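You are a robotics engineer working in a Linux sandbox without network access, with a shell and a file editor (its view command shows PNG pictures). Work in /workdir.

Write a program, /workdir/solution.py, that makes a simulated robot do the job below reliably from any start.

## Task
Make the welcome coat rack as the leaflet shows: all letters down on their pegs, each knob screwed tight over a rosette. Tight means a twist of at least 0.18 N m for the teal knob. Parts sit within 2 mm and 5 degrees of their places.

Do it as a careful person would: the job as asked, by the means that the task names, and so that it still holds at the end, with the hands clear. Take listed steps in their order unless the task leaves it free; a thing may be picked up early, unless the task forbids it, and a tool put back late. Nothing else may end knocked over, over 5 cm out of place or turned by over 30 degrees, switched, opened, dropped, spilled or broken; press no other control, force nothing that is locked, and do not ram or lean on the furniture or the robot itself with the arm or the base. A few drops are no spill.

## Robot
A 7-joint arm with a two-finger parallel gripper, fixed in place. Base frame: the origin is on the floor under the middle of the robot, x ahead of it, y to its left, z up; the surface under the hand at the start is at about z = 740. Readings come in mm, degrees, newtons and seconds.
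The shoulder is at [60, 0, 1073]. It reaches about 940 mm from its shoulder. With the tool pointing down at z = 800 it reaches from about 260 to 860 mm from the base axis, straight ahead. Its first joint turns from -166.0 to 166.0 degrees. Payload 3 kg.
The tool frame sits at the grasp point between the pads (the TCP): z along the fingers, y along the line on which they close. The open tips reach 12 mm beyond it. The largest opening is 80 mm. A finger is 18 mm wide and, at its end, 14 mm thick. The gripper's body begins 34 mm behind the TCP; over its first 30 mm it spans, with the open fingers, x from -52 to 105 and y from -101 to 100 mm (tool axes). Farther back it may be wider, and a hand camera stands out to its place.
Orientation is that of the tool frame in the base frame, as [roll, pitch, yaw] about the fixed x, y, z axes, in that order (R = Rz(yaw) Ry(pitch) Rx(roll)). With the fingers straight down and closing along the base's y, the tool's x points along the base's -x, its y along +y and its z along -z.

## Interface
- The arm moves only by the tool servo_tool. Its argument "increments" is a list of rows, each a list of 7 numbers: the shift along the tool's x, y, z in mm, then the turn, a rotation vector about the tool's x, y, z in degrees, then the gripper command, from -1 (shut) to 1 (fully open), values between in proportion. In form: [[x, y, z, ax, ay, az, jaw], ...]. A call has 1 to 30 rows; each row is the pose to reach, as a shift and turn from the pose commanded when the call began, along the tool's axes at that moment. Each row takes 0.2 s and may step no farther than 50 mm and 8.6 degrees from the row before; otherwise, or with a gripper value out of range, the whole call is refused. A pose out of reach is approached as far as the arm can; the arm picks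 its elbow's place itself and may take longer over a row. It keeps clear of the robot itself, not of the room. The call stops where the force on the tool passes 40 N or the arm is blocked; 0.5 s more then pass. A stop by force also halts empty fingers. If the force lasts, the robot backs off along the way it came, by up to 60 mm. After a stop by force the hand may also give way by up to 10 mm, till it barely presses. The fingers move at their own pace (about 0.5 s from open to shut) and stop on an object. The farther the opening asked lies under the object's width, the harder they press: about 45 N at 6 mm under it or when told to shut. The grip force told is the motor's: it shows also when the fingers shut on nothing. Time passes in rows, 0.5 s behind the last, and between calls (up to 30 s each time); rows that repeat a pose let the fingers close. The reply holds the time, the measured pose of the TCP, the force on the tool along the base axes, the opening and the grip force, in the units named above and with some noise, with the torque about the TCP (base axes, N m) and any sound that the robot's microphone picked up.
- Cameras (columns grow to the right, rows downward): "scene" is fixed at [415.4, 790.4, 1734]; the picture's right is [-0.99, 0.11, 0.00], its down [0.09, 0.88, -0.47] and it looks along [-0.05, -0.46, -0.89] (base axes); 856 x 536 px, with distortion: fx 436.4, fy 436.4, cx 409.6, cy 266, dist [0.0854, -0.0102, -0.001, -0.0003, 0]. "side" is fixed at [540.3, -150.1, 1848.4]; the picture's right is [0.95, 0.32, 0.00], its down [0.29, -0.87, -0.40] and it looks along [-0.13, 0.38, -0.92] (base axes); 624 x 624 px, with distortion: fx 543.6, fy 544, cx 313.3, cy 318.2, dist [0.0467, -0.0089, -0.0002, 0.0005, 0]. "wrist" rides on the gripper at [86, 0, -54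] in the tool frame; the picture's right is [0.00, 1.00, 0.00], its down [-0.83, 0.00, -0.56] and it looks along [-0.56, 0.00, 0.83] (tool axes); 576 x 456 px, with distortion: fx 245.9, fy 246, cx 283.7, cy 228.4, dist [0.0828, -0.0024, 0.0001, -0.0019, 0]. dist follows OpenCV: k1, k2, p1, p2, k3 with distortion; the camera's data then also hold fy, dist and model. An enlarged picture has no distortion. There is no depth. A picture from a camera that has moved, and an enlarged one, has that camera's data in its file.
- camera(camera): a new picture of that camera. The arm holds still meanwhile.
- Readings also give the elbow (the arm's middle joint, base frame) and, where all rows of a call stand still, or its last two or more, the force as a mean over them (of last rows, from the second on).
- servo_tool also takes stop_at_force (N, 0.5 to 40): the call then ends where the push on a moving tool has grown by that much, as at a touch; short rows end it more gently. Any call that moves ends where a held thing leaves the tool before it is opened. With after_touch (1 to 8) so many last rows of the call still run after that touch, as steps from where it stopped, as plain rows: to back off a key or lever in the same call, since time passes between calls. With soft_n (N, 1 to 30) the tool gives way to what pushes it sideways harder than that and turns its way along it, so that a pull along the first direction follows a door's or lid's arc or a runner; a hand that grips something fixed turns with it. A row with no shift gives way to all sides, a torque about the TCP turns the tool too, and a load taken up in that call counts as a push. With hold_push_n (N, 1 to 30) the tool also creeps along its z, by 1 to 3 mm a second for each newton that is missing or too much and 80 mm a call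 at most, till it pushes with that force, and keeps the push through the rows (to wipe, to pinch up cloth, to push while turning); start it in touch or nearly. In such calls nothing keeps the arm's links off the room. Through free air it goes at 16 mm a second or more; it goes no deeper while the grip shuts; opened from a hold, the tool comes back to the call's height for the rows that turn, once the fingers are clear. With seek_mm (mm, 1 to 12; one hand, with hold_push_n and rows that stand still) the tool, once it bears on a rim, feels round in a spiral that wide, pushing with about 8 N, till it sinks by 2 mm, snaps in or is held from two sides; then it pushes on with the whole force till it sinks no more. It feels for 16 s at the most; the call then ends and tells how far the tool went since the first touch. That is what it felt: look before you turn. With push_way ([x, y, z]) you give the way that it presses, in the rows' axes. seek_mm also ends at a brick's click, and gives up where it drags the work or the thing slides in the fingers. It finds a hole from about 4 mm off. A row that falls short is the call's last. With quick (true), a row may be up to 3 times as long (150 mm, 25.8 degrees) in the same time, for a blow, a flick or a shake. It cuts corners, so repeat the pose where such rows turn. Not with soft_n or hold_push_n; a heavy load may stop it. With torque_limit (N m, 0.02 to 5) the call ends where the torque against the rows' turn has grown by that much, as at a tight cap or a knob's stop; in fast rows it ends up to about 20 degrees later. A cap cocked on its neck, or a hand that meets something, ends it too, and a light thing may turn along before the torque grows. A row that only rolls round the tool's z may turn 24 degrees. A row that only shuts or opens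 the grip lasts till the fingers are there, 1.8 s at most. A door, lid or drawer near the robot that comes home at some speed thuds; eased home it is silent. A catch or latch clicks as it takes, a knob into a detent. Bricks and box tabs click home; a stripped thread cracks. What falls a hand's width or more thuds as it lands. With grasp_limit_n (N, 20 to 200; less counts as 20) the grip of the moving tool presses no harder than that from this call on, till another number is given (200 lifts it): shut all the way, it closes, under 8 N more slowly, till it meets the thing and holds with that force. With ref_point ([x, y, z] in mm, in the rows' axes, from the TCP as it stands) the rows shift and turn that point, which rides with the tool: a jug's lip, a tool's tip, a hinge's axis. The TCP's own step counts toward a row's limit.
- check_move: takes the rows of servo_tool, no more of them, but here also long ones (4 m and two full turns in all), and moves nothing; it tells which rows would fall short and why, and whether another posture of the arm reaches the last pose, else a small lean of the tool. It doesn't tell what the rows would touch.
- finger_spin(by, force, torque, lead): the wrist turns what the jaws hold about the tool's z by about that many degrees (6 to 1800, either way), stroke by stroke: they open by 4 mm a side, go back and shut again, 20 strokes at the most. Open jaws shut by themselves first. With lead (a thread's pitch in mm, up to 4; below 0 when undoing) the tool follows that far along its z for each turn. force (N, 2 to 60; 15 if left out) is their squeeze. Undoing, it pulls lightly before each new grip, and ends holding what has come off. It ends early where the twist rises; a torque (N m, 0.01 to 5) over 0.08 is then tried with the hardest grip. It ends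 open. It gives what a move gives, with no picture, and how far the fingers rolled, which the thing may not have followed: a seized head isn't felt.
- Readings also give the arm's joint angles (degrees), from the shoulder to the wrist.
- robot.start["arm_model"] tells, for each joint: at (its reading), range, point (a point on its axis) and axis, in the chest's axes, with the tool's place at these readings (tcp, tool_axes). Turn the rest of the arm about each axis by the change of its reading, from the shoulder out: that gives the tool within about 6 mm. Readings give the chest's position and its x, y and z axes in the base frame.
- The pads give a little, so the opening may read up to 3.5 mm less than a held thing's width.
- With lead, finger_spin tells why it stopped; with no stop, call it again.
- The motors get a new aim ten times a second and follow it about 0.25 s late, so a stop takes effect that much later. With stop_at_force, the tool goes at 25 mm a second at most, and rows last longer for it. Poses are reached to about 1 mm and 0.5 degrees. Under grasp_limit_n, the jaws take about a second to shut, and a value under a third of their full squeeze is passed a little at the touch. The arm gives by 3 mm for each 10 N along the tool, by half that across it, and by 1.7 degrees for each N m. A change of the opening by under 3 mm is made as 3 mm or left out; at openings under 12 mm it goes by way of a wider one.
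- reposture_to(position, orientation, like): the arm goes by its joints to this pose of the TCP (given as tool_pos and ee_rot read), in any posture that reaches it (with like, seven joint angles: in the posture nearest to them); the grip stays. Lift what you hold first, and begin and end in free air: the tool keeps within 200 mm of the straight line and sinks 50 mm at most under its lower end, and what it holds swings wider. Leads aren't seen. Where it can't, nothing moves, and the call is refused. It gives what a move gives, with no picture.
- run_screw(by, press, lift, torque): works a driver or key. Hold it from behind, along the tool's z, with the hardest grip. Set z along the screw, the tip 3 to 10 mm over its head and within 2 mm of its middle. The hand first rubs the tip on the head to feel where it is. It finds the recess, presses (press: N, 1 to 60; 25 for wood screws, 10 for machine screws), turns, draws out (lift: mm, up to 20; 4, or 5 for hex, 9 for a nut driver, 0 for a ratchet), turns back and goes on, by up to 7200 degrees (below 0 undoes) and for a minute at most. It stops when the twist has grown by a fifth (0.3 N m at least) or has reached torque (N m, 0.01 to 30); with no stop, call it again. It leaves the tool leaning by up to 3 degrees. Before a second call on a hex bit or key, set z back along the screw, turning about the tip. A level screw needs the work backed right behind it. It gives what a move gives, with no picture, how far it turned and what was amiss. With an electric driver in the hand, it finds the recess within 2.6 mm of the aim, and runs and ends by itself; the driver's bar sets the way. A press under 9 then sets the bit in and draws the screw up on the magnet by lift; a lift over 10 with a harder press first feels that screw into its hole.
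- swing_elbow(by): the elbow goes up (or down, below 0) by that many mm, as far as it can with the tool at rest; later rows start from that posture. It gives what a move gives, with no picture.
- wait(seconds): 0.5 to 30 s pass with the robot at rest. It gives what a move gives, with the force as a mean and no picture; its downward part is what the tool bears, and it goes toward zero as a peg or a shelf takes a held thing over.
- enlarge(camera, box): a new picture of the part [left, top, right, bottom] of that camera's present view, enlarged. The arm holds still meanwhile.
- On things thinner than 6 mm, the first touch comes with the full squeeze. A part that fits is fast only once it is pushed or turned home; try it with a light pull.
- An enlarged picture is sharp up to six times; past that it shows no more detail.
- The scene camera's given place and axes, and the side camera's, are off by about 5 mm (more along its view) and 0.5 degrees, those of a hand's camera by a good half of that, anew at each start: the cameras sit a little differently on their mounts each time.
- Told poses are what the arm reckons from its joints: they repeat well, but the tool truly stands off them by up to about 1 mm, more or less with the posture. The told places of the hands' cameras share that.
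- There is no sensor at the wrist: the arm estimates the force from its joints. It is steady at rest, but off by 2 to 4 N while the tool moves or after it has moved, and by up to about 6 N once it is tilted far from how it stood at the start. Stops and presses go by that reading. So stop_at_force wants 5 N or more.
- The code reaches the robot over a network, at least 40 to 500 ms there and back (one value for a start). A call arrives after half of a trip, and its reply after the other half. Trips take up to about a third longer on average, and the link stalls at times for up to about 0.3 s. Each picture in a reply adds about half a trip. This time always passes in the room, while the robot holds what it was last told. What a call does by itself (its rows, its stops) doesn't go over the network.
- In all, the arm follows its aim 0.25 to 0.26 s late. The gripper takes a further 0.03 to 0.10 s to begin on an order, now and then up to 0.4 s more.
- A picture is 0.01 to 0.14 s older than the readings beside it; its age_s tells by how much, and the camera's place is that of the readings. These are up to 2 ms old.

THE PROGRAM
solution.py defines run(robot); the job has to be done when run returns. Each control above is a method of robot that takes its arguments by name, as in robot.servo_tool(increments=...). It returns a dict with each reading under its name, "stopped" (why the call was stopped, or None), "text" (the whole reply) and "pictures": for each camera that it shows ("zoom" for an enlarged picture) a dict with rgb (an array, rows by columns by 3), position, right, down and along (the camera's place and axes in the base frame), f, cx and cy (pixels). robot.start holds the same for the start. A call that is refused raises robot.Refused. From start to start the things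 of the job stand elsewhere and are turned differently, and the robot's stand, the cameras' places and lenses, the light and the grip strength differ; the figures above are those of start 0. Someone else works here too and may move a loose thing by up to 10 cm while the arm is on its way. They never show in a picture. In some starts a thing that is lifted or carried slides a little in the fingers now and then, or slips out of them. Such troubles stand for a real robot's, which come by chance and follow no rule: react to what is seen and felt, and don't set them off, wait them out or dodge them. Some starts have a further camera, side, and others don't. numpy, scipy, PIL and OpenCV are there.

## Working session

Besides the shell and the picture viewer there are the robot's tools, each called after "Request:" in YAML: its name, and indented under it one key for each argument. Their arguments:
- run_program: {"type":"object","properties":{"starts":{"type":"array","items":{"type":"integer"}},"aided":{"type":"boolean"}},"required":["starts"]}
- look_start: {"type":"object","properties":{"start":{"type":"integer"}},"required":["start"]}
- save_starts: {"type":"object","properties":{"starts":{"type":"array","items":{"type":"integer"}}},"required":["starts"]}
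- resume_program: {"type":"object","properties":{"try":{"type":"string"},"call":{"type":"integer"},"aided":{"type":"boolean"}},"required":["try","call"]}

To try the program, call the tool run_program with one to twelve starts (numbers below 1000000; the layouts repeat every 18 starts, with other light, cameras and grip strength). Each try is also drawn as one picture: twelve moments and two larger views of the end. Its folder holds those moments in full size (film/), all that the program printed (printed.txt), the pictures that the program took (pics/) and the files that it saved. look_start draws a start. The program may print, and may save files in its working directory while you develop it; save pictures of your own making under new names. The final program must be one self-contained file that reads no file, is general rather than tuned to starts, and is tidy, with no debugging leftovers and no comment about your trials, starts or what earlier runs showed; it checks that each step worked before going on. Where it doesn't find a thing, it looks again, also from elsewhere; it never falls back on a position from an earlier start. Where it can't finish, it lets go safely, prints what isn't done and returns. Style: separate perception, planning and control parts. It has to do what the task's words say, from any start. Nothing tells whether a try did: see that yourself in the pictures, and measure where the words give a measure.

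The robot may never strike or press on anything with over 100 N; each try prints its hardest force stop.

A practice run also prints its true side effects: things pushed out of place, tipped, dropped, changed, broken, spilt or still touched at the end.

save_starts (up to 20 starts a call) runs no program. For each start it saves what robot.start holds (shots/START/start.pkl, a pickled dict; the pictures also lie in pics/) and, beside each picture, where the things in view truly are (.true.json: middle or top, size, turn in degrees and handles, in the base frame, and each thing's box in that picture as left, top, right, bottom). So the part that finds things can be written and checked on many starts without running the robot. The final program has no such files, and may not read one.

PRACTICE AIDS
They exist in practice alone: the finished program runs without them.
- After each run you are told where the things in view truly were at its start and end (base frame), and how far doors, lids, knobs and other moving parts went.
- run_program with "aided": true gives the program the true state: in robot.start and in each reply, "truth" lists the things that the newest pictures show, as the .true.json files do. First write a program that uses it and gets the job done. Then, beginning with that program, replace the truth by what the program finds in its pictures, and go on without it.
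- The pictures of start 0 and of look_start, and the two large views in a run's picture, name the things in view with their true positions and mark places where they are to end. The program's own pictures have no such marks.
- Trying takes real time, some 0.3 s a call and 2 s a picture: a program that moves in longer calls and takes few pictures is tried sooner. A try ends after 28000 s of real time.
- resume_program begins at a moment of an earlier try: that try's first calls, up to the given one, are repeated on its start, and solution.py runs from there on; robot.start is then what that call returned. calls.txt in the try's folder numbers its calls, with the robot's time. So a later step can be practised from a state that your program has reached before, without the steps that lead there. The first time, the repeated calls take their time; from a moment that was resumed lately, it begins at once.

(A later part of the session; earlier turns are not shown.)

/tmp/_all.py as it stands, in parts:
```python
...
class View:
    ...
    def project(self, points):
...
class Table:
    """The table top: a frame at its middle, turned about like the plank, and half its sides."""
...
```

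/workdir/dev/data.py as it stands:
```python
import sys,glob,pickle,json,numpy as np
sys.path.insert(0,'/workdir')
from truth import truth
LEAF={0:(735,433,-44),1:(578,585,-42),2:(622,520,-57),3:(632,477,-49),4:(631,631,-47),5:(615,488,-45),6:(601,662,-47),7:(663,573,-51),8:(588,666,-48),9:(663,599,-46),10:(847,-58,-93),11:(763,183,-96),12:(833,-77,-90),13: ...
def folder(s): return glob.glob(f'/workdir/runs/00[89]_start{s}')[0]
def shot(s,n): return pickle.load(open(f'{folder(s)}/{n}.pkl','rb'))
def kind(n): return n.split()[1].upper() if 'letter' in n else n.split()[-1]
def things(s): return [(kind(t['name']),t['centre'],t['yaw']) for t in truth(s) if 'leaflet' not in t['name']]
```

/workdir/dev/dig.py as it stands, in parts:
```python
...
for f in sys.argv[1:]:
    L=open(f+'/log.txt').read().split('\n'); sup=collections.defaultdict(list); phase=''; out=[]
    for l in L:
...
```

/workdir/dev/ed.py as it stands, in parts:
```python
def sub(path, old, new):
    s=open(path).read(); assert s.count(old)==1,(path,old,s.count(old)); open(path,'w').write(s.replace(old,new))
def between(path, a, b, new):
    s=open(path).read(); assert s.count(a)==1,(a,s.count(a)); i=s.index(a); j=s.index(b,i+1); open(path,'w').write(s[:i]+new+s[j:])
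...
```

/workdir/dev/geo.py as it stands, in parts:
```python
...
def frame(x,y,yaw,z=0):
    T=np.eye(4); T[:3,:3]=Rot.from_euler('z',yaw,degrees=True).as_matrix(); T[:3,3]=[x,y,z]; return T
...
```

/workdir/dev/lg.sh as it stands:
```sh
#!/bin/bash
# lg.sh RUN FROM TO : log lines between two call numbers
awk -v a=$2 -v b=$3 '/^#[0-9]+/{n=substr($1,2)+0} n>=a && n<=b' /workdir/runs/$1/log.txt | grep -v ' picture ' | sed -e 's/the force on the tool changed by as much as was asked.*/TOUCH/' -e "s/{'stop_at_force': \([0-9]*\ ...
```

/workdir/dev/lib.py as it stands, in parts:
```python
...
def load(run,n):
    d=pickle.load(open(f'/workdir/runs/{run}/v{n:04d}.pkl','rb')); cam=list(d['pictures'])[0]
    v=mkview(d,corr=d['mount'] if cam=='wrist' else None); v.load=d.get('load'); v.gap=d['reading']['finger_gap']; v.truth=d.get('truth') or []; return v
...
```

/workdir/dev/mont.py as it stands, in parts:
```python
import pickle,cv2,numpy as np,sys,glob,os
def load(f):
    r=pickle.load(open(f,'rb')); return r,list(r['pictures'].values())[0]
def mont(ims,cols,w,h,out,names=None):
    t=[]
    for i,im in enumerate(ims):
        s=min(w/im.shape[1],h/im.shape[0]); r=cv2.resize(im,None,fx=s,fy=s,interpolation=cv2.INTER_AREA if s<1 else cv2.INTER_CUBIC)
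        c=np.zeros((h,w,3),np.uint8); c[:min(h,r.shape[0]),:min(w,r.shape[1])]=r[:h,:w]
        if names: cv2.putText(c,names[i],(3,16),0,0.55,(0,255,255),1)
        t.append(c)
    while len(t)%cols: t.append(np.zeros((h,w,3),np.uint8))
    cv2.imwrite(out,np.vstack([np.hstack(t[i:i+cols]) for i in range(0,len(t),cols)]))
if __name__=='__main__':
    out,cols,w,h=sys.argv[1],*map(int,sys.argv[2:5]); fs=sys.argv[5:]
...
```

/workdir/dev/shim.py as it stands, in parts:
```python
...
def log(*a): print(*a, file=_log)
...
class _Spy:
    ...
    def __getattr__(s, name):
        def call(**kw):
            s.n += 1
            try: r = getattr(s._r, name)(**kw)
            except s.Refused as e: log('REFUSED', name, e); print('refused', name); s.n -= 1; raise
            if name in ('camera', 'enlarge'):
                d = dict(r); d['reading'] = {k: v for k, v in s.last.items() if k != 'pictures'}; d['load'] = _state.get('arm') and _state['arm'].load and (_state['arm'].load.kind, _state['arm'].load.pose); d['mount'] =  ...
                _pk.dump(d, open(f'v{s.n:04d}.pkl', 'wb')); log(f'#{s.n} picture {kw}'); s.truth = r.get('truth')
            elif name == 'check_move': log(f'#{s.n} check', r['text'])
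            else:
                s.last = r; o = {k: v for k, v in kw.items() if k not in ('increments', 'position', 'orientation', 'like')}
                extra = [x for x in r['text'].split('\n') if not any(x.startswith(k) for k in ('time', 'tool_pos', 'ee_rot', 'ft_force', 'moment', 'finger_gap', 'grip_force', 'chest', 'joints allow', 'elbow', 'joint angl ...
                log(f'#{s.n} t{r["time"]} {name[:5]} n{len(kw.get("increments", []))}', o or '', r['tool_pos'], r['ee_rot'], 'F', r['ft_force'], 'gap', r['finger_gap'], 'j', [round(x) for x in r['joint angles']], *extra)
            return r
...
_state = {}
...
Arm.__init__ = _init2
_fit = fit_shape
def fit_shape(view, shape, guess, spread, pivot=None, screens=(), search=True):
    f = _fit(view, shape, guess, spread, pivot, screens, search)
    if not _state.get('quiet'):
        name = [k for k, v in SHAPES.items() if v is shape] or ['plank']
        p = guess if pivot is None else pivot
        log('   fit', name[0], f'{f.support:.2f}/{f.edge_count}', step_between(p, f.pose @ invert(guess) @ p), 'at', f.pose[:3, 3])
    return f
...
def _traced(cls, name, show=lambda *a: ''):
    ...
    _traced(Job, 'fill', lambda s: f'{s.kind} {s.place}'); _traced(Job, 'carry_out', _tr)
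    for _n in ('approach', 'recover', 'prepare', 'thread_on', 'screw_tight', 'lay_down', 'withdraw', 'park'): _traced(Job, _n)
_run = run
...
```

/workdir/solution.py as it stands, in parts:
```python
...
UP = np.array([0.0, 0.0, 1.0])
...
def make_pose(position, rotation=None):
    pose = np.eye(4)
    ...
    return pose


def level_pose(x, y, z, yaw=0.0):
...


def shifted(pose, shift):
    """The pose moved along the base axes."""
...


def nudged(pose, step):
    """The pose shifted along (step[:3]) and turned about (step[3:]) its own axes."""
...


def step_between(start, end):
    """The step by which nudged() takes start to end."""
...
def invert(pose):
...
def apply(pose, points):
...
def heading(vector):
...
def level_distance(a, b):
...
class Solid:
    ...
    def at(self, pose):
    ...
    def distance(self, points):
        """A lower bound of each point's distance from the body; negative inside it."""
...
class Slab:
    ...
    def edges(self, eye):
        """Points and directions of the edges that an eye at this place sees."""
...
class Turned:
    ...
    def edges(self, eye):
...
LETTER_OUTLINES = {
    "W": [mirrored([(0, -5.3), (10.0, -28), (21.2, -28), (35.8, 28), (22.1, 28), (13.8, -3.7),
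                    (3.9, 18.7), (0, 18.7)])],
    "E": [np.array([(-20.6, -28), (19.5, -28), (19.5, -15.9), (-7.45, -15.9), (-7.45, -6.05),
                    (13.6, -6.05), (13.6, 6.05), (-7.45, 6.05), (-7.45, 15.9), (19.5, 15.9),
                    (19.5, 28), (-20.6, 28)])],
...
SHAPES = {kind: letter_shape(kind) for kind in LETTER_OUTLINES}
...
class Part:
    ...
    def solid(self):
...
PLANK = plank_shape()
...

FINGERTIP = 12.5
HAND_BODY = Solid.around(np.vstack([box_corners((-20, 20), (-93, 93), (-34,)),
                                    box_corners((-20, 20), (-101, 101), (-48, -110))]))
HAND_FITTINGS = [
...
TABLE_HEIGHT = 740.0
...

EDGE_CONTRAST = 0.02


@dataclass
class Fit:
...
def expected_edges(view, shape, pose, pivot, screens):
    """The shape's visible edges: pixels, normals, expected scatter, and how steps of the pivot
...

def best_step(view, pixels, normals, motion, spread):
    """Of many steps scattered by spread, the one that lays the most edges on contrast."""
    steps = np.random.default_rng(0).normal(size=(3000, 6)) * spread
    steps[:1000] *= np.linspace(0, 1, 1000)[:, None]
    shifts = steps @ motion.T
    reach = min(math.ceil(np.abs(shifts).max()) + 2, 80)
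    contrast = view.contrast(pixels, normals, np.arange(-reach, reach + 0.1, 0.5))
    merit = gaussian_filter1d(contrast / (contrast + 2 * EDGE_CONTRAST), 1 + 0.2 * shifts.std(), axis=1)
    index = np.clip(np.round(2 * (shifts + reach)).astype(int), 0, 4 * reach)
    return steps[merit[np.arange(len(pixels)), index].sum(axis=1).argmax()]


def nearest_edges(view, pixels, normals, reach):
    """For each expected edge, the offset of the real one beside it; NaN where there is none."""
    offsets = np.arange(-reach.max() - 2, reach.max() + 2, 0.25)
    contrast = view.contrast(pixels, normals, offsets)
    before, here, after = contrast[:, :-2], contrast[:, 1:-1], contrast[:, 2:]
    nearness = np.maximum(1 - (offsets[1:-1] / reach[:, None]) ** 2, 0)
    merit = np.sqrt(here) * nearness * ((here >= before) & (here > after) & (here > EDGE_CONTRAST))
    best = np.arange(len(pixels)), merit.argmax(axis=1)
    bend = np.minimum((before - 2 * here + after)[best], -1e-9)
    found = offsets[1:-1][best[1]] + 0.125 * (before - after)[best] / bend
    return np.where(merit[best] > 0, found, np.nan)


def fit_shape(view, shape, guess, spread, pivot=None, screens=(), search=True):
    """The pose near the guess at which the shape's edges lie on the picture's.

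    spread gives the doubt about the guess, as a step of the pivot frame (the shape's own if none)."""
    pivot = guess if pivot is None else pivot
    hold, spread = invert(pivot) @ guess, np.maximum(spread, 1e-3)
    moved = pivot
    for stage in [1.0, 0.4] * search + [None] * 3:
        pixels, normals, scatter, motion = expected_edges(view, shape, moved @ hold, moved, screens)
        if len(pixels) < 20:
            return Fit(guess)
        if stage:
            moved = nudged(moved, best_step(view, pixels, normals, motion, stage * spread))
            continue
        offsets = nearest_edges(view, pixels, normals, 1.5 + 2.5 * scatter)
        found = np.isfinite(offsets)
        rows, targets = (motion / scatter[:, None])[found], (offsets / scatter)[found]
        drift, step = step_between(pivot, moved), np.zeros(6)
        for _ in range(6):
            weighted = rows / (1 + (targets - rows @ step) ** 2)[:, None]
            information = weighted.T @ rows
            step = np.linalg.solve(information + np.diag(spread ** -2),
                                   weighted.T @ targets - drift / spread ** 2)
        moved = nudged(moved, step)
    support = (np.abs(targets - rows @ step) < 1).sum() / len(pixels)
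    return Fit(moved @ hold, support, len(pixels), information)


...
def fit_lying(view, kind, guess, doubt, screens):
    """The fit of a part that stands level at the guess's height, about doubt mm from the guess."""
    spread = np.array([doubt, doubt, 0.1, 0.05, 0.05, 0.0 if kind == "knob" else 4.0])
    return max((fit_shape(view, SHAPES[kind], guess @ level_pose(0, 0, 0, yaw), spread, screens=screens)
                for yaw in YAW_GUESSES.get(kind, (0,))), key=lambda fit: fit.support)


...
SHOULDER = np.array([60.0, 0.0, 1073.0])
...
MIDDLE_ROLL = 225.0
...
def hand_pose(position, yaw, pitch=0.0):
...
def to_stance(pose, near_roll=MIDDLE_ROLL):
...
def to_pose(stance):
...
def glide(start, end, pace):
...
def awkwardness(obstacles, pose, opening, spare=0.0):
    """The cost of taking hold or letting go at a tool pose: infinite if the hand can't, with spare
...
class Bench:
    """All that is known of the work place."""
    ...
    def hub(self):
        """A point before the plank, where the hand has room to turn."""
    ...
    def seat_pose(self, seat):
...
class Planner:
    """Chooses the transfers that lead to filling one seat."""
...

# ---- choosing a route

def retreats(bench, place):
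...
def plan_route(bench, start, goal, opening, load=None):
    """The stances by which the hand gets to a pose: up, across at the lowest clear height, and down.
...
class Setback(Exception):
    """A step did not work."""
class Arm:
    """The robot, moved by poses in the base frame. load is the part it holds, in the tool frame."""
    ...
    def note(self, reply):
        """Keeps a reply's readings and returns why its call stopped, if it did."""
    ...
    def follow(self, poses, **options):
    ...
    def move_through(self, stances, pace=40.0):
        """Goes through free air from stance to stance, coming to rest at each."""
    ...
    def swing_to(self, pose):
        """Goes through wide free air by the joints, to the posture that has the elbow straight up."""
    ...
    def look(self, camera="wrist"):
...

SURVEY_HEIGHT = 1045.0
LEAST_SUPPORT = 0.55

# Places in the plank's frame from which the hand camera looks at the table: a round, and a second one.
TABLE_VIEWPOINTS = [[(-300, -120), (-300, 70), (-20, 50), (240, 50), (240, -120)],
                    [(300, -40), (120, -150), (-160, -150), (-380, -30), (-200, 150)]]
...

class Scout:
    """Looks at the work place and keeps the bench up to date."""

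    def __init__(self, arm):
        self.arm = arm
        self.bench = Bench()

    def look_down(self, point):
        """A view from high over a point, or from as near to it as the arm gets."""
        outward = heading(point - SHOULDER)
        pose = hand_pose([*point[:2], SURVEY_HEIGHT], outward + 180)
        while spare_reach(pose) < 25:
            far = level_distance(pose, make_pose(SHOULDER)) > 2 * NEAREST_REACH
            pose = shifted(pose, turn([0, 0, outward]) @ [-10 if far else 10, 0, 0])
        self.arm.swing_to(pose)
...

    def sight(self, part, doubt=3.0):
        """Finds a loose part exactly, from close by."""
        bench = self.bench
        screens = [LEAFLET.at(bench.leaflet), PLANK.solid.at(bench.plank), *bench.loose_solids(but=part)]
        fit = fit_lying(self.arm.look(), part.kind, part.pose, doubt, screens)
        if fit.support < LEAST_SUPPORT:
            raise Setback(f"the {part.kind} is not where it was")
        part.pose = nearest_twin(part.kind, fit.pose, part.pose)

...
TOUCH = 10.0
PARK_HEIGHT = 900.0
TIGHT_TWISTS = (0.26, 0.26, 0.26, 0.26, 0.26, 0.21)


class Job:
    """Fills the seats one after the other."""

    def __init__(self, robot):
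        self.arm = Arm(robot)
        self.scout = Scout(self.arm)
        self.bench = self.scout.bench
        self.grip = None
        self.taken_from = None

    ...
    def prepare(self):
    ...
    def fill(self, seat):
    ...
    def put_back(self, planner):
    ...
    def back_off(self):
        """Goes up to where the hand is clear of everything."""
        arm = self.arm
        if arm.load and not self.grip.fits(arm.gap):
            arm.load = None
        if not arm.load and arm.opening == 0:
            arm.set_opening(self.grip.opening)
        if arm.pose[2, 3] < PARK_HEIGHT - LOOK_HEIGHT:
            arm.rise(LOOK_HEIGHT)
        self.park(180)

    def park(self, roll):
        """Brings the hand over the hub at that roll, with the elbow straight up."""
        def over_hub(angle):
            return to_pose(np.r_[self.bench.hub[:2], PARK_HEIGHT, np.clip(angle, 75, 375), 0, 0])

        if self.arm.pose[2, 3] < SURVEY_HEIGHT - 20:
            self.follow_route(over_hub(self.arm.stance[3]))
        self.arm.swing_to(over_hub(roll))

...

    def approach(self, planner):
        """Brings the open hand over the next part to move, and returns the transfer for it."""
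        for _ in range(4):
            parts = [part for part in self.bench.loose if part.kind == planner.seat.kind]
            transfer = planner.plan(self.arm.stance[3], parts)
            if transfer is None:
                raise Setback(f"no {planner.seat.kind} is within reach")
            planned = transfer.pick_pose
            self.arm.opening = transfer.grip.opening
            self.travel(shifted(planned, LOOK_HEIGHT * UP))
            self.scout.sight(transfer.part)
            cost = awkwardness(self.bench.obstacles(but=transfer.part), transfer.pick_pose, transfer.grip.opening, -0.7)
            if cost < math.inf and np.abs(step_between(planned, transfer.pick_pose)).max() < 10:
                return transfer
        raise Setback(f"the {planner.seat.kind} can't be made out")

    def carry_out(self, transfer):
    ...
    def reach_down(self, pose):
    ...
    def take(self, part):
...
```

```bash
cd /workdir && cp -r src dev/src_before_stray && cat dev/ed.py && cat dev/lib.py && python3 - <<'E'
import pickle
d=pickle.load(open('runs/018_start17/v0214.pkl','rb'))
for t in d['truth']:
    if 'rosette' in str(t) : print(t)
E
dev/lg.sh 018_start1 146 153 200; dev/lg.sh 018_start1 228 232 200; dev/lg.sh 018_start2 62 73 200
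```

```text
def sub(path, old, new):
    s=open(path).read(); assert s.count(old)==1,(path,old,s.count(old)); open(path,'w').write(s.replace(old,new))
def between(path, a, b, new):
    s=open(path).read(); assert s.count(a)==1,(a,s.count(a)); i=s.index(a); j=s.index(b,i+1); open(path,'w').write(s[:i]+new+s[j:])
A,B,C,D,E,F=['/workdir/src/'+n+'.py' for n in 'a_geometry b_shapes c_perception d_planning e_control f_job'.split()]
import glob,os,sys
sys.path.insert(0,'/workdir/dev')
_src=''.join(open(f).read() for f in sorted(glob.glob('/workdir/src/*.py')))
open('/tmp/_all.py','w').write(_src)
exec(compile(_src,'/tmp/_all.py','exec'))
from data import *
from mont import mont
import time
np.set_printoptions(precision=2,suppress=True,linewidth=200)
def tool_of(rd): return make_pose(rd["tool_pos"], Rotation.from_euler("xyz", rd["ee_rot"], degrees=True).as_matrix())
def mkview(r,rd=None,corr=None):
    rd=rd or r['reading']; T=tool_of(rd); p=list(r['pictures'].values())[0]
    v=View(p,None,[b.grown(1.5).at(T) for b in hand_solids(rd['finger_gap'])]); v.rgb=p['rgb']; v.tool=T
    if corr is not None: v.pose=nudged(v.pose,corr) if corr.shape==(6,) else T@corr
    return v
def overlay(v,shape,pose,screens=(),scale=2,im=None,crop=False):
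    im=cv2.resize(v.rgb[:,:,::-1],None,fx=scale,fy=scale,interpolation=cv2.INTER_CUBIC) if im is None else im
    px,n,sc,m=expected_edges(v,shape,pose,pose,screens)
    off=nearest_edges(v,px,n,1.5+2.5*sc)
    for p,o,s in zip(px,off,sc):
        c=(0,255,0) if abs(o)<s else (0,0,255) if np.isfinite(o) else (255,0,255)
        q=((p+.5)*scale-.5); cv2.circle(im,(int(q[0]*16),int(q[1]*16)),20,c,-1,cv2.LINE_AA,4)
    if crop:
        lo=np.maximum((px.min(0)-12)*scale,0).astype(int); hi=((px.max(0)+12)*scale).astype(int); im=im[lo[1]:hi[1],lo[0]:hi[0]]
    return im
SH=np.array([60,0,1073.])
def true_plank(s):
    k,c,y=[t for t in things(s) if t[0]=='plank'][0]; return level_pose(c[0],c[1],762,y)
def load(run,n):
    d=pickle.load(open(f'/workdir/runs/{run}/v{n:04d}.pkl','rb')); cam=list(d['pictures'])[0]
    v=mkview(d,corr=d['mount'] if cam=='wrist' else None); v.load=d.get('load'); v.gap=d['reading']['finger_gap']; v.truth=d.get('truth') or []; return v
def tposes(v,name):
    out=[]
    for t in v.truth:
        if name in t['name']:
            c=t['centre']; dz={'plank':1,'knob':-18,'rosette':-5}.get(t['name'].split()[-1],-8); out.append(level_pose(c[0],c[1],c[2]+dz,t['yaw']))
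    return out
def sheet(ims,cols,w,h,path='/tmp/m.png'): mont(ims,cols,w,h,path)
{'name': 'gilt rosette', 'centre': [384.0, 278.0, 745.0], 'size': [48.0, 48.0, 10.0], 'yaw': -1.0, 'tilt': 0, 'foot_top_z': [740.0, 750.0]}
{'name': 'gilt rosette', 'centre': [555.0, 319.0, 783.0], 'size': [48.0, 48.0, 10.0], 'yaw': -174.0, 'tilt': 0, 'foot_top_z': [778.0, 788.0]}
{'name': 'gilt rosette', 'centre': [902.0, 194.0, 745.0], 'size': [48.0, 48.0, 10.0], 'yaw': 115.0, 'tilt': 0, 'foot_top_z': [740.0, 750.0]}
   fit E 0.80/179 [-0.13 -0.01 -0.05 -0.    0.   -0.08] at [346.76 761.04 740.41]
>> carry_out E RELOC cost 6.9 from [325. 759. 758. 297.  -0. -22.] to [282. 717. 758. 295.  -0. -22.] width 40.1
#147 t240.8 n3  [325.1 759.4 787.5] [179.5 -21.8 7.2] F [0.2 -0.3 0.3] gap 52.6 j [73 68 2 56 -28 52 -97]
#148 t243.1 n9 f10 [325.0 758.2 757.4] [179.9 -22.0 7.5] F [0.8 0.1 -0.2] gap 52.6 j [73 71 2 54 -29 50 -96]
#149 t244.5 n3  [325.0 758.2 757.5] [179.9 -22.0 7.5] F [0.8 0.2 -0.1] gap 39.6 j [73 71 2 54 -29 50 -96]
#150 t246.1 n5  [325.0 758.1 798.9] [179.9 -22.0 7.5] F [0.8 -1.1 0.4] gap 39.6 j [73 65 2 58 -29 51 -97]
>> lay_down 
#151 t247.2 n2  [325.0 758.1 800.2] [179.9 -22.0 7.5] F [1.2 -1.6 -1.0] gap 39.6 j [73 65 2 58 -29 51 -97]
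#152 t248.5 n3  [282.0 716.6 799.1] [179.9 -22.1 7.2] F [2.5 0.4 -0.3] gap 0.0 j [75 54 1 80 -32 43 -88] stopped in row 3: the held thing left the tool
!! SETBACK stopped in row 3: the held thing left the tool
>> recover 
#153 t250.1 n3  [282.1 716.7 799.2] [179.9 -22.1 7.2] F [2.4 0.4 -0.2] gap 52.5 j [75 54 1 80 -32 43 -88]
#228 t375.7 n2  [647.8 73.5 785.3] [-179.9 0.2 159.7] F [-0.7 -0.5 0.5] gap 59.4 j [28 36 -20 116 23 31 12]
#229 t378.0 n9 f10 [647.2 73.1 755.6] [-179.8 -0.3 159.7] F [-0.5 0.0 1.6] gap 59.4 j [26 40 -18 114 24 29 11]
#230 t379.4 n3  [647.1 73.1 755.5] [-179.8 -0.3 159.7] F [-0.5 -0.1 1.5] gap 45.4 j [26 40 -18 114 24 29 11]
#231 t380.6 n5  [647.0 73.2 792.9] [-179.9 -0.2 159.8] F [0.7 -0.4 -0.8] gap 0.0 j [28 35 -20 116 22 32 13] stopped in row 4: the held thing left the tool
!! SETBACK stopped in row 4: the held thing left the tool
>> recover 
#232 t382.1 n3  [646.5 72.9 792.9] [-179.9 -0.2 159.8] F [0.1 0.4 -0.7] gap 59.5 j [28 35 -20 116 22 32 13]
   fit plank 0.98/176 [-0.1  -0.05  0.02 -0.13 -0.01 -0.07] at [365.84 378.48 761.69]
   fit E 0.98/196 [-0.04  0.31  0.41  0.56 -0.04  0.03] at [319.71 477.15 761.82]
>> fill L (-54.75 35.0 0.0)
>> approach 
#63 t106.1 n2  [317.1 479.6 818.8] [178.9 0.0 -45.8] F [1.0 1.1 -1.5] gap 80.0 j [51 25 10 127 -8 30 -67]
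#64 t109.7 n15  [308.1 788.8 819.8] [172.4 -27.1 44.9] F [0.6 -0.7 -0.9] gap 80.0 j [68 64 12 61 -46 43 -121]
   fit L 0.98/105 [ 0.21  0.02  0.   -0.    0.   -0.24] at [282.57 834.39 739.46]
>> carry_out L HOOK cost 11.0 from [309. 788. 776. 330.  -7. -27.] to [266. 746. 776. 329.  -7. -27.] width 80.0
#66 t111.0 n2  [309.4 788.1 812.8] [172.2 -26.6 44.9] F [0.9 -1.5 0.1] gap 80.0 j [68 65 12 60 -45 43 -121]
#67 t113.4 n9 f10 [308.8 788.4 781.9] [171.7 -26.8 45.2] F [0.3 0.8 0.4] gap 80.0 j [69 69 11 57 -46 42 -121]
#68 t114.5 n2  [308.7 788.6 782.2] [172.2 -26.6 44.4] F [0.5 0.9 0.5] gap 80.0 j [69 69 11 57 -46 42 -120]
#69 t117.5 n12 f6 [308.5 788.8 769.2] [171.9 -27.2 45.1] F [0.7 0.9 0.2] gap 80.0 j [69 71 10 56 -46 41 -120]
#70 t122.1 n20 f20 [265.6 746.1 767.5] [171.9 -27.2 45.1] F [-0.2 0.5 -0.4] gap 80.0 j [72 59 6 77 -50 34 -109]
#71 t123.8 n5  [265.9 746.1 809.3] [171.9 -27.2 45.1] F [1.4 0.7 0.5] gap 80.0 j [71 54 7 80 -49 36 -111]
   fit L 0.21/73 [ -8.75 -11.91   0.     0.     0.     0.64] at [226.23 797.83 739.49]
!! SETBACK the L is not where it was
>> recover 
#73 t125.6 n5  [266.2 745.6 851.9] [171.9 -27.2 45.0] F [1.6 1.2 -0.9] gap 80.0 j [70 49 9 82 -47 38 -113]
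>> park 
```

```bash
cd /workdir && dev/lg.sh 018_start2 84 110 170; cd dev; python3 - <<'E'
from lib import *
import glob
ims=[]
for n in (65,72):
    v=load('018_start2',n); ims.append(v.rgb[:,:,::-1]); print([ (t['centre'],t['yaw'],t['tilt']) for t in v.truth if ' l ' in t['name']])
mont(ims,2,576,456,'/tmp/m.png')
E
```

```text
#85 t145.5 repos n0  [568.9 240.3 1045.2] [180.0 0.0 -154.5] F [1.8 0.3 -1.5] gap 80.0 j [28 4 -3 118 0 58 0]
#87 t147.4 repos n0  [445.9 122.4 1045.5] [179.9 0.1 -162.2] F [1.6 -0.1 0.2] gap 80.0 j [17 -23 0 147 0 56 0]
   parts [('E' 322 639) ('L' 258 815) ('M' 358 770) ('C' 132 725) ('O' 127 558) ('rosette' 441 87) ('rosette' 589 78) ('knob' 581 -11) ('rosette' 564 163) ('knob' 662 118
>> approach 
>> park 
#89 t161.7 repos n0  [307.9 323.7 900.3] [-179.9 0.2 -117.1] F [1.9 -0.7 0.2] gap 80.0 j [49 -5 3 155 0 30 -11]
#90 t165.2 n14  [254.9 824.1 898.9] [179.5 21.8 -92.3] F [2.4 -1.2 -1.3] gap 68.0 j [70 59 11 60 -6 41 -11]
#91 t166.2 n2  [258.2 824.5 900.6] [-180.0 21.7 -92.7] F [1.2 0.0 -0.1] gap 68.0 j [70 59 10 59 -6 41 -10]
#92 t167.7 n4  [258.1 824.6 798.4] [179.7 22.1 -93.3] F [2.2 -0.8 -0.8] gap 68.0 j [70 70 10 54 -6 35 -10]
   fit L 0.83/146 [ 0.14  0.15 -0.04  0.    0.03  0.02] at [257.71 815.29 739.42]
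>> carry_out L RELOC cost 7.0 from [258. 824. 757. 191.  -0.  22.] to [229. 740. 757. 190.  -0.  22.] width 56
#94 t168.9 n2  [258.2 824.1 786.4] [-179.8 21.9 -92.6] F [0.7 0.4 0.2] gap 68.0 j [71 72 10 52 -7 35 -11]
#95 t171.3 n9 f10 [257.9 824.8 757.0] [179.7 21.6 -92.7] F [1.8 1.0 -1.0] gap 68.0 j [71 78 10 47 -7 35 -11]
#96 t172.8 n3  [257.9 824.8 757.1] [179.7 21.7 -92.7] F [1.8 0.9 -1.1] gap 55.6 j [71 78 10 47 -7 35 -11]
#97 t174.4 n5  [258.1 824.9 799.7] [179.7 21.7 -92.7] F [2.0 -0.6 -0.8] gap 55.6 j [70 71 10 53 -7 36 -11]
>> lay_down 
#98 t175.9 n4  [228.8 739.1 799.3] [179.9 22.0 -92.7] F [2.4 -0.5 -0.9] gap 55.6 j [69 51 9 91 -6 17 -9]
#99 t177.1 n2  [228.6 739.2 799.0] [179.9 22.0 -92.7] F [2.3 -0.5 -0.9] gap 55.6 j [69 51 9 91 -6 17 -9]
   fit L 0.82/158 [-1.26  0.83  0.6   0.5  -0.13  0.33] at [227.72 731.24 781.17]
#101 t178.3 n2  [228.8 739.3 799.0] [179.6 21.6 -92.3] F [2.0 0.3 -0.6] gap 55.6 j [68 52 10 90 -6 18 -10]
#102 t181.2 n11 f10 [229.0 738.6 760.9] [179.6 21.6 -92.2] F [2.2 1.0 -0.3] gap 55.6 j [69 56 9 88 -6 15 -10]
#103 t183.0 n6 f10 [229.0 738.6 757.1] [179.5 22.0 -92.4] F [2.8 2.0 3.0] gap 55.6 j [68 57 9 88 -6 15 -10]
#104 t184.4 n3  [229.2 738.3 755.1] [179.4 21.9 -92.4] F [1.7 0.8 -0.2] gap 67.6 j [68 57 9 88 -6 15 -10]
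#105 t186.1 n5  [229.2 738.1 797.6] [179.4 21.9 -92.4] F [1.1 -0.4 -1.1] gap 67.6 j [68 52 10 91 -6 17 -10]
>> approach 
#106 t187.7 n5  [228.6 741.1 797.2] [-179.8 0.1 -92.6] F [0.8 -0.5 0.3] gap 67.6 j [73 59 7 67 -7 54 -7]
#107 t188.7 n2  [228.6 741.3 796.4] [179.5 -0.1 -92.6] F [1.4 -0.4 -0.1] gap 67.6 j [72 60 7 67 -7 54 -7]
   fit L 0.88/146 [ 1.    0.49  0.04 -0.    0.03  0.23] at [228.52 729.38 739.49]
>> carry_out L seat cost 2.2 from [229. 740. 754. 190.  -0.   0.] to [345. 451. 776. 256.  -0.   0.] width 56
#109 t190.2 n3  [229.2 741.0 784.9] [180.0 0.2 -92.6] F [0.3 0.1 -0.1] gap 67.6 j [73 61 7 67 -7 53 -7]
#110 t192.6 n9 f10 [229.1 740.0 753.7] [-179.5 0.0 -92.6] F [2.3 0.4 -0.6] gap 67.6 j [73 64 6 65 -8 51 -7]
[([283.0, 835.0, 748.0], -78.0, 0)]
[([257.0, 816.0, 748.0], -93.0, 0)]
```

View /tmp/m.png

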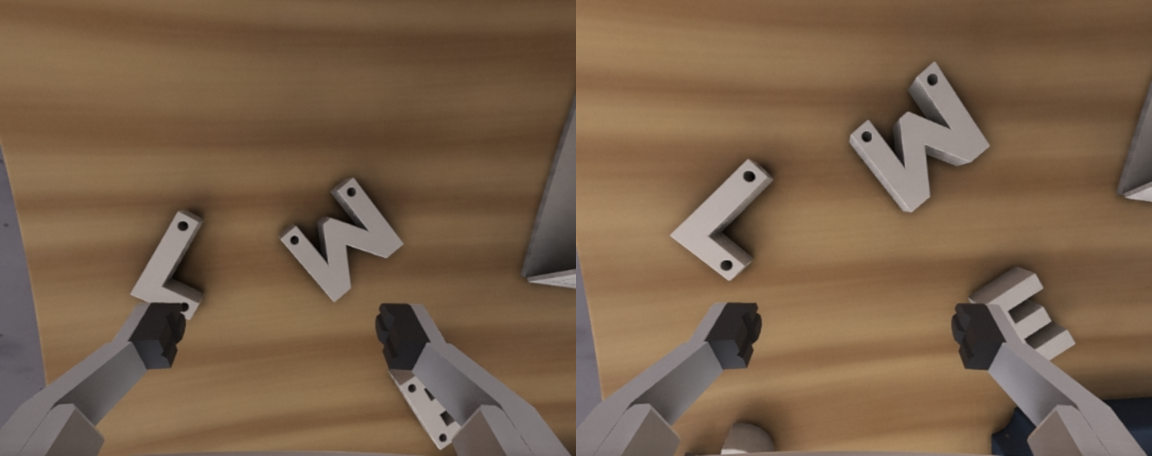

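```bash
cd /workdir/dev && python3 - <<'E'
from ed import *
# ---- multi-view fit
between(C,'def best_step(','def nearest_edges(','''def shift_merits(view, pixels, normals, shifts):
    """For each row of shifts along the normals, how much contrast the shifted edges lie on."""
    reach = min(math.ceil(np.abs(shifts).max()) + 2, 80)
    contrast = view.contrast(pixels, normals, np.arange(-reach, reach + 0.1, 0.5))
    merit = gaussian_filter1d(contrast / (contrast + 2 * EDGE_CONTRAST), 1 + 0.2 * shifts.std(), axis=1)
    index = np.clip(np.round(2 * (shifts + reach)).astype(int), 0, 4 * reach)
    return merit[np.arange(len(pixels)), index].sum(axis=1)


''')
between(C,'def fit_shape(','        found = np.isfinite(offsets)','''def fit_shape(views, shape, guess, spread, pivot=None, screens=(), search=True):
    """The pose near the guess at which the shape's edges lie on those of the pictures.

    spread gives the doubt about the guess, as a step of the pivot frame (the shape's own if none)."""
    pivot = guess if pivot is None else pivot
    hold, spread = invert(pivot) @ guess, np.maximum(spread, 1e-3)
    moved = pivot
    for stage in [1.0, 0.4] * search + [None] * 3:
        sets = [(view, *expected_edges(view, shape, moved @ hold, moved, screens)) for view in views]
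        sets = [edges for edges in sets if len(edges[1]) >= 20]
        if not sets:
            return Fit(guess)
        if stage:
            steps = TRIAL_STEPS * stage * spread
            merits = sum(shift_merits(view, pixels, normals, steps @ motion.T)
                         for view, pixels, normals, _, motion in sets)
            moved = nudged(moved, steps[merits.argmax()])
            continue
        offsets, scatter, motion = (np.concatenate(column) for column in zip(*(
            (nearest_edges(view, pixels, normals, 1.5 + 2.5 * scatter), scatter, motion)
            for view, pixels, normals, scatter, motion in sets)))
''')
sub(C,'''sum() / len(pixels)
    return Fit(moved @ hold, support, len(pixels), information)''','''sum() / len(offsets)
    return Fit(moved @ hold, support, len(offsets), information)''')
sub(C,'EDGE_CONTRAST = 0.02\n','EDGE_CONTRAST = 0.02\nTRIAL_STEPS = np.random.default_rng(0).normal(size=(3000, 6)) * np.linspace(0, 3, 3000).clip(0, 1)[:, None]\n')
sub(C,'fit_shape(view, SHAPES[kind], guess @','fit_shape([view], SHAPES[kind], guess @')
s=open(F).read().replace('fit_shape(view,','fit_shape([view],'); open(F,'w').write(s)

# ---- pilot
between(F,'    def park(self, roll):','    def approach(self, planner):','')
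sub(F,'''class Scout:
    """Looks at the work place and keeps the bench up to date."""

    def __init__(self, arm):
        self.arm = arm
        self.bench = Bench()
''','''class Pilot:
    """Takes the hand about the bench, clear of all that is known to stand there."""

    def __init__(self, arm, bench):
        self.arm, self.bench = arm, bench

    def travel(self, pose):
        if self.arm.wound_up or self.arm.pose[2, 3] > SURVEY_HEIGHT - 20:
            self.park(to_stance(pose)[3])
        self.follow_route(pose)

    def park(self, roll):
        """Brings the hand over the hub at that roll, with the elbow straight up."""
        def over_hub(angle):
            return to_pose(np.r_[self.bench.hub[:2], PARK_HEIGHT, np.clip(angle, 75, 375), 0, 0])

        if self.arm.pose[2, 3] < SURVEY_HEIGHT - 20:
            self.follow_route(over_hub(self.arm.stance[3]))
        self.arm.swing_to(over_hub(roll))

    def follow_route(self, pose):
        arm = self.arm
        opening = arm.gap + 2 if arm.load else arm.opening
        arm.move_through(plan_route(self.bench, arm.stance, pose, opening, arm.load))


class Scout:
    """Looks at the work place and keeps the bench up to date."""

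    def __init__(self, pilot):
        self.pilot, self.arm, self.bench = pilot, pilot.arm, pilot.bench
''')
sub(F,'''        self.arm = Arm(robot)
        self.scout = Scout(self.arm)
        self.bench = self.scout.bench
''','''        self.arm, self.bench = Arm(robot), Bench()
        self.pilot = Pilot(self.arm, self.bench)
        self.scout = Scout(self.pilot)
''')
s=open(F).read()
a=s.index('class Job:'); s=s[:a]+s[a:].replace('self.travel(','self.pilot.travel(').replace('self.park(','self.pilot.park(')
s=s.replace('PARK_HEIGHT = 900.0\n','').replace('SURVEY_HEIGHT = 1045.0\n','SURVEY_HEIGHT = 1045.0\nPARK_HEIGHT = 900.0\n')
open(F,'w').write(s)
sub(F,'''    def sight(self, part, doubt=3.0):''','''    def close_views(self, point):
        """Views of a point from close by and from several sides."""
        self.arm.opening, views = 80.0, []
        for pose in viewpoints(self.bench, point, self.arm.stance[3]):
            self.pilot.travel(pose)
            views.append(self.arm.look())
        return views

    def sight(self, part, doubt=3.0):''')
sub(D,'''# ---- choosing a route
''','''# ---- choosing viewpoints and routes

def viewpoints(bench, point, roll):
    """Up to three poses from which the hand camera sees a point from sides that lie far apart,
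    in the order that suits a hand at this roll."""
    obstacles, outward, options = bench.obstacles(), heading(point - SHOULDER), []
    for angle in range(90, 361, 15):
        poses = (hand_pose([*point[:2], TABLE_HEIGHT + 125], outward + angle, pitch) @ make_pose([back, 0, 0])
                 for pitch in (0, 15) for back in (0, 30, 60, 90))
        options += itertools.islice((pose for pose in poses if awkwardness(obstacles, pose, 80.0, 6) < math.inf), 1)

    def baseline(poses):
        eyes = [apply(pose, CAMERA_PLACE) for pose in poses]
        return min((np.linalg.norm(a - b) for a, b in itertools.combinations(eyes, 2)), default=0)

    chosen = max(itertools.combinations(options, min(3, len(options))), key=baseline)
    return chosen if roll < MIDDLE_ROLL else chosen[::-1]

''')
sub(B,'FINGERTIP = 12.5\n','FINGERTIP = 12.5\nCAMERA_PLACE = (86.0, 0.0, -54.0)\n')
s=open('shim.py').read()
s=s.replace("""    for _n in ('approach', 'recover', 'prepare', 'thread_on', 'screw_tight', 'lay_down', 'withdraw', 'park'): _traced(Job, _n)""","""    for _n in ('approach', 'recover', 'prepare', 'thread_on', 'screw_tight', 'lay_down', 'withdraw'): _traced(Job, _n)
    _traced(Pilot, 'park'); _traced(Scout, 'close_views', lambda p: p)""")
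s=s.replace("d['mount'] = ","d['bench'] = _state.get('job') and _bench(); d['mount'] = ")
s=s.replace("_fit = fit_shape\n","""def _bench():
    b = _state['job'].bench
    return dict(plank=b.plank, table=b.table and (b.table.frame, b.table.half), leaflet=b.leaflet, filled=[s.filled for s in b.seats], loose=[(p.kind, p.pose) for p in b.loose], hint=_state.get('hint'))
if 'Job' in globals():
    _jinit = Job.__init__
    def _jinit2(self, robot): _jinit(self, robot); _state['job'] = self
    Job.__init__ = _jinit2
_fit = fit_shape
""")
open('shim.py','w').write(s)
E
cat > /workdir/dev/exp/drops.py <<'E'

# ---- experiment: drop parts on their way and take pictures of where they land
def _assemble(self):
    import random
    rnd = random.Random(int(abs(self.arm.pose[0, 3] * 10)) + SEED); arm, bench, spy = self.arm, self.bench, self.arm.robot
    self.prepare(); strays = []
    for seat in bench.seats:
        if rnd.random() > {'knob': 1, 'rosette': .67}.get(seat.kind, .5):
            try: self.fill(seat)
            except Setback as e: log('fill failed', e); self.back_off()
            continue
        try:
            planner = Planner(bench, seat)
            for _ in range(3):
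                t = self.approach(planner)
                if t.seat: break
                self.carry_out(t)
            self.grip = t.grip; self.reach_down(t.pick_pose); self.take(t.part)
            hover = 23.3 if seat.kind in LETTER_OUTLINES else 40.5 - seat.place[2]
            stops = [arm.stance] + plan_route(bench, arm.stance, shifted(t.goal @ t.grip.pose, hover * UP), t.grip.width, arm.load)
            legs = [glide(a, b, 40) for a, b in zip(stops, stops[1:])]
            def near(p):
                q = (p @ arm.load.pose)[:3, 3]
                return PLANK.solid.at(bench.plank).distance(np.r_[q[:2], 750]) < 15 or any(level_distance(p, o.pose) < 45 for o in bench.loose)
            opts = [(i, j) for i, l in enumerate(legs) for j, p in enumerate(l) if near(p)]
            w = [1 / max(1, sum(level_distance(legs[i][j], legs[a][b]) < 20 for a, b in opts)) for i, j in opts]
            i, j = rnd.choices(opts, w)[0]
            arm.move_through(stops[1:i + 1])
            poses = glide(arm.stance, stops[i + 1], 40); j = min(j, len(poses) - 1)
            if j > 25: arm.follow(poses[:j - 20]); poses = poses[j - 20:]; j = 20
            rows = [[*step_between(arm.pose, p).tolist(), -1 if k < j else t.grip.opening / 40 - 1] for k, p in enumerate(poses[:j + 2])]
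            arm.note(spy.servo_tool(increments=rows)); arm.opening = t.grip.opening
            hint = arm.pose @ arm.load.pose; _state['hint'] = (seat.kind, hint); arm.load = None; arm.follow([arm.pose] * 3)
            self.back_off(); n0 = spy.n
            views = [self.scout.look_down(apply(bench.plank, [x, y, 0])) for x, y in [(-20, -130)] + TABLE_VIEWPOINTS[0]]
            self.scout.look_down(hint[:3, 3]); n1 = spy.n
            name = f' {seat.kind.lower()} ' if seat.kind in LETTER_OUTLINES else seat.kind
            known = [p.pose[:3, 3] for p in bench.loose + strays] + [bench.seat_pose(s)[:3, 3] for s in bench.seats if s.filled]
            cands = [x for x in spy.truth if name in x['name'] and min([np.linalg.norm(k[:2] - x['centre'][:2]) for k in known] + [99]) > 6]
            x = min(cands or [x for x in spy.truth if name in x['name']], key=lambda x: np.linalg.norm(hint[:2, 3] - x['centre'][:2]))
            c = np.array(x['centre']); self.scout.close_views(c + [rnd.gauss(0, 8), rnd.gauss(0, 8), 0])
            print('DROP', seat.kind, n0, n1, spy.n, apply(invert(bench.plank), c).round().tolist(), 'tilt', x['tilt']); log('DROP', seat.kind, n0, n1, spy.n, x)
            if x['tilt'] < 3 and x['foot_top_z'][0] < 742:
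                bench.loose.append(Part(seat.kind, level_pose(*c[:2], bench.table.frame[2, 3], x['yaw'])))
                try: self.fill(seat)
                except Setback as e: log('fill failed', e); self.back_off()
            else: strays.append(Part(seat.kind, make_pose(c)))
        except (Setback, ValueError, IndexError) as e:
            log('skipped', e); print('skipped', seat.kind, str(e)[:40]); self.back_off()
            if arm.load: self.put_back(planner)
SEED = 0
Job.assemble = _assemble
_fill = Job.fill
def _fill2(self, seat):
    if seat.kind == 'knob': raise Setback('no knobs')
    planner = Planner(self.bench, seat)
    for _ in range(3):
        self.carry_out(self.approach(planner))
        if seat.filled: return
Job.fill = _fill2
E
cd /workdir && cat > build.sh <<'E'
#!/bin/bash
# build.sh [final | dev [EXTRA...] | exp FILE]
cd /workdir
case "$1" in
 final) cat src/*.py > solution.py;;
 exp) cat src/[a-e]_*.py $2 dev/shim.py > solution.py;;
 *) cat src/*.py dev/shim.py "${@:2}" > solution.py;;
esac
python3 -m py_compile solution.py && wc -l solution.py
E
./build.sh dev dev/exp/drops.py; cat dev/t_plan.py
```

```text
1819 solution.py
from lib import *
mo=pickle.load(open('mount.pkl','rb')); fu=pickle.load(open('furn.pkl','rb'))
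def bench_of(s):
    m,pl=mo[s]; tf,half,leaf=fu[s]
    return Bench(pl,table=Table(tf,half),leaflet=leaf,loose=[Part(k,level_pose(c[0],c[1],740,y)) for k,c,y in things(s) if k!='plank'])
def simulate(b,routes=False):
    roll=180; line=[]; st=to_stance(hand_pose(apply(b.plank,[0,-100,200]),heading(b.plank[:3,0])-90)); worst=99
    for seat in b.seats:
        P=Planner(b,seat)
        for k in range(5):
            t=P.plan(st[3],[p for p in b.loose if p.kind==seat.kind])
            if t is None: line.append(f'!!{seat.kind}'); seat.filled=True; break
            pk=to_stance(t.pick_pose); en=to_stance(t.goal@t.grip.pose)
            if routes:
                for a,g,load in ((st,shifted(t.pick_pose,LOOK_HEIGHT*UP),None),(pk+[0,0,42,0,0,0],shifted(t.goal@t.grip.pose,(42 if not t.seat else 30 if t.part.kind!='rosette' else 40)*UP),Part(t.part.kind,invert(t.grip.pose)))):
                    if load and t.grip.hooks: continue
                    if load: b.loose.remove(t.part)
                    r=plan_route(b,a,g,t.grip.opening,load); hand=Cluster(hand_solids(t.grip.opening)+HAND_FITTINGS+([load.solid] if load else [])); ob=b.obstacles()
                    c=min(clearance(ob,hand,p) for u,v in zip([a]+r,r) for p in glide(u,v,10)); worst=min(worst,c)
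                    if c<4: line.append(f'[route {c:.0f} n{len(r)}]')
                    if load: b.loose.append(t.part)
            st=en+[0,0,42,0,0,0]
            if t.seat: 
                b.loose.remove(t.part); seat.filled=True; line.append(f'{seat.kind[0]}{t.cost:.0f}'); break
            line.append(f'<{t.part.kind[0]}{"HOOK"*t.grip.hooks} p{-pk[5]:.0f} r{pk[3]:.0f}>{en[3]:.0f} R{np.linalg.norm(pk[:2]):.0f}>{np.linalg.norm(en[:2]):.0f} d{level_distance(t.part.pose,t.goal):.0f} c{t.cost:.0f}>'); t.part.pose=t.goal
    return line,worst
if __name__=='__main__':
  for s in map(int,sys.argv[1:]):
    t0=time.time(); line,w=simulate(bench_of(s),True); print(s,'%.0fs'%(time.time()-t0),' '.join(line),'worst %.0f'%w)
```

Request:
run_program:
  starts: [3,4]
  aided: true

```text
start 3: the program ran to its end; ended at 688 s after 430 calls; force stops 0; side effects: none; picture: runs/019_start3/film.png
truly, at the start (base frame, mm): blue plank middle [460.0, 318.0, 761.0], turned -45.0 degrees; wooden w letter middle [357.0, 792.0, 748.0], turned -93.0 degrees; wooden e letter middle [143.0, 548.0, 748.0], turned -13.0 degrees; wooden l letter middle [211.0, 512.0, 748.0], turned 143.0 degrees; wooden c letter middle [369.0, 678.0, 748.0], turned 130.0 degrees; wooden o letter middle [261.0, 293.0, 748.0], turned 133.0 degrees; wooden m letter middle [206.0, 383.0, 748.0], turned -54.0 degrees; wooden e letter middle [304.0, 574.0, 748.0], turned 135.0 degrees; gilt rosette middle [680.0, 43.0, 745.0], turned 52.0 degrees; gilt rosette middle [887.0, 144.0, 745.0], turned -143.0 degrees; gilt rosette middle [732.0, 143.0, 745.0], turned 14.0 degrees; teal knob middle [599.0, 31.0, 758.0], turned -157.0 degrees; teal knob middle [505.0, 64.0, 758.0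], turned -123.0 degrees; teal knob middle [807.0, 241.0, 758.0], turned -80.0 degrees; coat rack leaflet middle [632.0, 477.0, 873.0], turned -49.0 degrees
truly, at the end (base frame, mm): blue plank middle [460.0, 318.0, 761.0], turned -45.0 degrees; wooden w letter middle [366.0, 463.0, 770.0], turned -45.0 degrees; wooden e letter middle [412.0, 417.0, 770.0], turned -45.0 degrees; wooden l letter middle [446.0, 383.0, 770.0], turned -45.0 degrees; wooden c letter middle [484.0, 345.0, 770.0], turned -45.0 degrees; wooden o letter middle [526.0, 304.0, 770.0], turned 135.0 degrees; wooden m letter middle [573.0, 256.0, 770.0], turned -45.0 degrees; wooden e letter middle [615.0, 214.0, 770.0], turned -45.0 degrees; gilt rosette middle [329.0, 392.0, 767.0], turned 165.0 degrees; gilt rosette middle [692.0, 144.0, 745.0], turned -89.0 degrees; gilt rosette middle [501.0, 255.0, 767.0], turned 36.0 degrees; teal knob middle [392.0, 309.0, 780.0], turned 133.0 degrees; teal knob middle [452.0, 85.0, 756.0], turned 164.0 degrees; teal knob middle [616.0, 114.0, 758.0], turned 73.0 degrees; coat rack leaflet middle [632.0, 477.0, 873.0], turned -49.0 degrees
DROP rosette 210 224 234 [74.0, -17.0, 5.0] tilt 0
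DROP rosette 269 283 293 [244.0, 19.0, -1.0] tilt 46
DROP knob 310 324 334 [-41.0, -56.0, 18.0] tilt 0
DROP knob 349 363 373 [160.0, -172.0, -6.0] tilt 72
DROP knob 403 417 427 [255.0, -36.0, -3.0] tilt 180
Not fitted: rosette, rosette, knob, knob, knob

start 4: the program ran to its end; ended at 783 s after 478 calls; force stops 0; side effects: none; picture: runs/019_start4/film.png
truly, at the start (base frame, mm): blue plank middle [459.0, 389.0, 761.0], turned -45.0 degrees; wooden w letter middle [212.0, 437.0, 748.0], turned -30.0 degrees; wooden e letter middle [124.0, 646.0, 748.0], turned 159.0 degrees; wooden l letter middle [169.0, 518.0, 748.0], turned -153.0 degrees; wooden c letter middle [200.0, 608.0, 748.0], turned 162.0 degrees; wooden o letter middle [271.0, 781.0, 748.0], turned -49.0 degrees; wooden m letter middle [452.0, 576.0, 748.0], turned -137.0 degrees; wooden e letter middle [349.0, 670.0, 748.0], turned -35.0 degrees; gilt rosette middle [727.0, 63.0, 745.0], turned -119.0 degrees; gilt rosette middle [832.0, 216.0, 745.0], turned -33.0 degrees; gilt rosette middle [487.0, 161.0, 745.0], turned 168.0 degrees; teal knob middle [811.0, 295.0, 758.0], turned -12.0 degrees; teal knob middle [663.0, 100.0, 758.0], turned -105.0 degrees; teal knob middle [628.0, 419.0, 758.0], turned 104.0 degrees
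truly, at the end (base frame, mm): blue plank middle [459.0, 389.0, 761.0], turned -45.0 degrees; wooden w letter middle [271.0, 472.0, 770.0], turned -35.0 degrees; wooden e letter middle [615.0, 285.0, 770.0], turned -45.0 degrees; wooden l letter middle [440.0, 444.0, 770.0], turned -63.0 degrees; wooden c letter middle [483.0, 417.0, 770.0], turned -45.0 degrees; wooden o letter middle [525.0, 375.0, 770.0], turned -45.0 degrees; wooden m letter middle [499.0, 487.0, 761.0], turned -106.0 degrees; wooden e letter middle [412.0, 488.0, 770.0], turned -45.0 degrees; gilt rosette middle [721.0, 84.0, 745.0], turned -119.0 degrees; gilt rosette middle [534.0, 258.0, 767.0], turned -15.0 degrees; gilt rosette middle [438.0, 327.0, 767.0], turned -169.0 degrees; teal knob middle [687.0, 239.0, 758.0], turned -122.0 degrees; teal knob middle [515.0, 278.0, 783.0], turned 166.0 degrees; teal knob middle [348.0, 412.0, 778.0], turned -103.0 degrees; coat rack leaflet middle [631.0, 631.0, 873.0], turned -47.0 degrees
DROP W 41 55 65 [-192.0, -76.0, 7.0] tilt 0
DROP L 98 112 122 [-52.0, 30.0, 8.0] tilt 0
DROP M 188 202 214 [-41.0, 96.0, -1.0] tilt 28
DROP rosette 245 259 269 [401.0, -31.0, -18.0] tilt 180
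DROP rosette 284 298 308 [29.0, -60.0, 5.0] tilt 0
DROP knob 354 368 378 [-95.0, -64.0, 15.0] tilt 72
DROP knob 394 408 419 [118.0, -40.0, 20.0] tilt 41
DROP knob 449 463 474 [267.0, 54.0, -4.0] tilt 180
Not fitted: W, L, M, rosette, rosette, knob, knob, knob
```

```bash
cd /workdir/dev && cat > drops.py <<'E'
from lib import *
import re,ast
def drops(pattern):
    out=[]
    for d in sorted(glob.glob(f'/workdir/runs/{pattern}')):
        for l in open(d+'/log.txt'):
            if l.startswith('DROP'):
                _,k,a,b,c,x=l.split(' ',5); a,b,c=int(a),int(b),int(c); run=os.path.basename(d)
                have=lambda lo,hi:[n for n in range(lo+1,hi+1) if os.path.exists(f'{d}/v{n:04d}.pkl')]
                out.append(dict(run=run,kind=k,far=have(a,b),near=have(b,c),truth=ast.literal_eval(x.strip())))
    return out
def bench_at(run,n):
    b=pickle.load(open(f'/workdir/runs/{run}/v{n:04d}.pkl','rb'))['bench']
    B=Bench(b['plank'],table=Table(*b['table']),leaflet=b['leaflet'],loose=[Part(k,p) for k,p in b['loose']])
    for s,f in zip(B.seats,b['filled']): s.filled=f
    B.hint=b['hint']; return B
def crop(v,c,r=55,size=200):
    p=v.project(np.array([c],float))[0]; h=r*v.focal[0]/np.linalg.norm(v.eye-c); s=size/2/h
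    M=np.array([[s,0,size/2-s*p[0]],[0,s,size/2-s*p[1]]]); return cv2.warpAffine(v.rgb[:,:,::-1],M,(size,size),flags=cv2.INTER_CUBIC),M
if __name__=='__main__':
    ims=[]
    for d in drops(sys.argv[1]):
        c=np.array(d['truth']['centre']); ns=[d['far'][-1]]+d['near']; ns+=[ns[-1]]*(4-len(ns))
        for n in ns[:4]:
            im=crop(load(d['run'],n),c,size=160)[0]; cv2.putText(im,f"{d['kind']} {d['truth']['tilt']} #{n}",(2,12),0,.4,(0,255,255)); ims.append(im)
    mont(ims,8,160,160,'/tmp/m.png')
E
python3 drops.py '019*'
```

```text
(no output)
```

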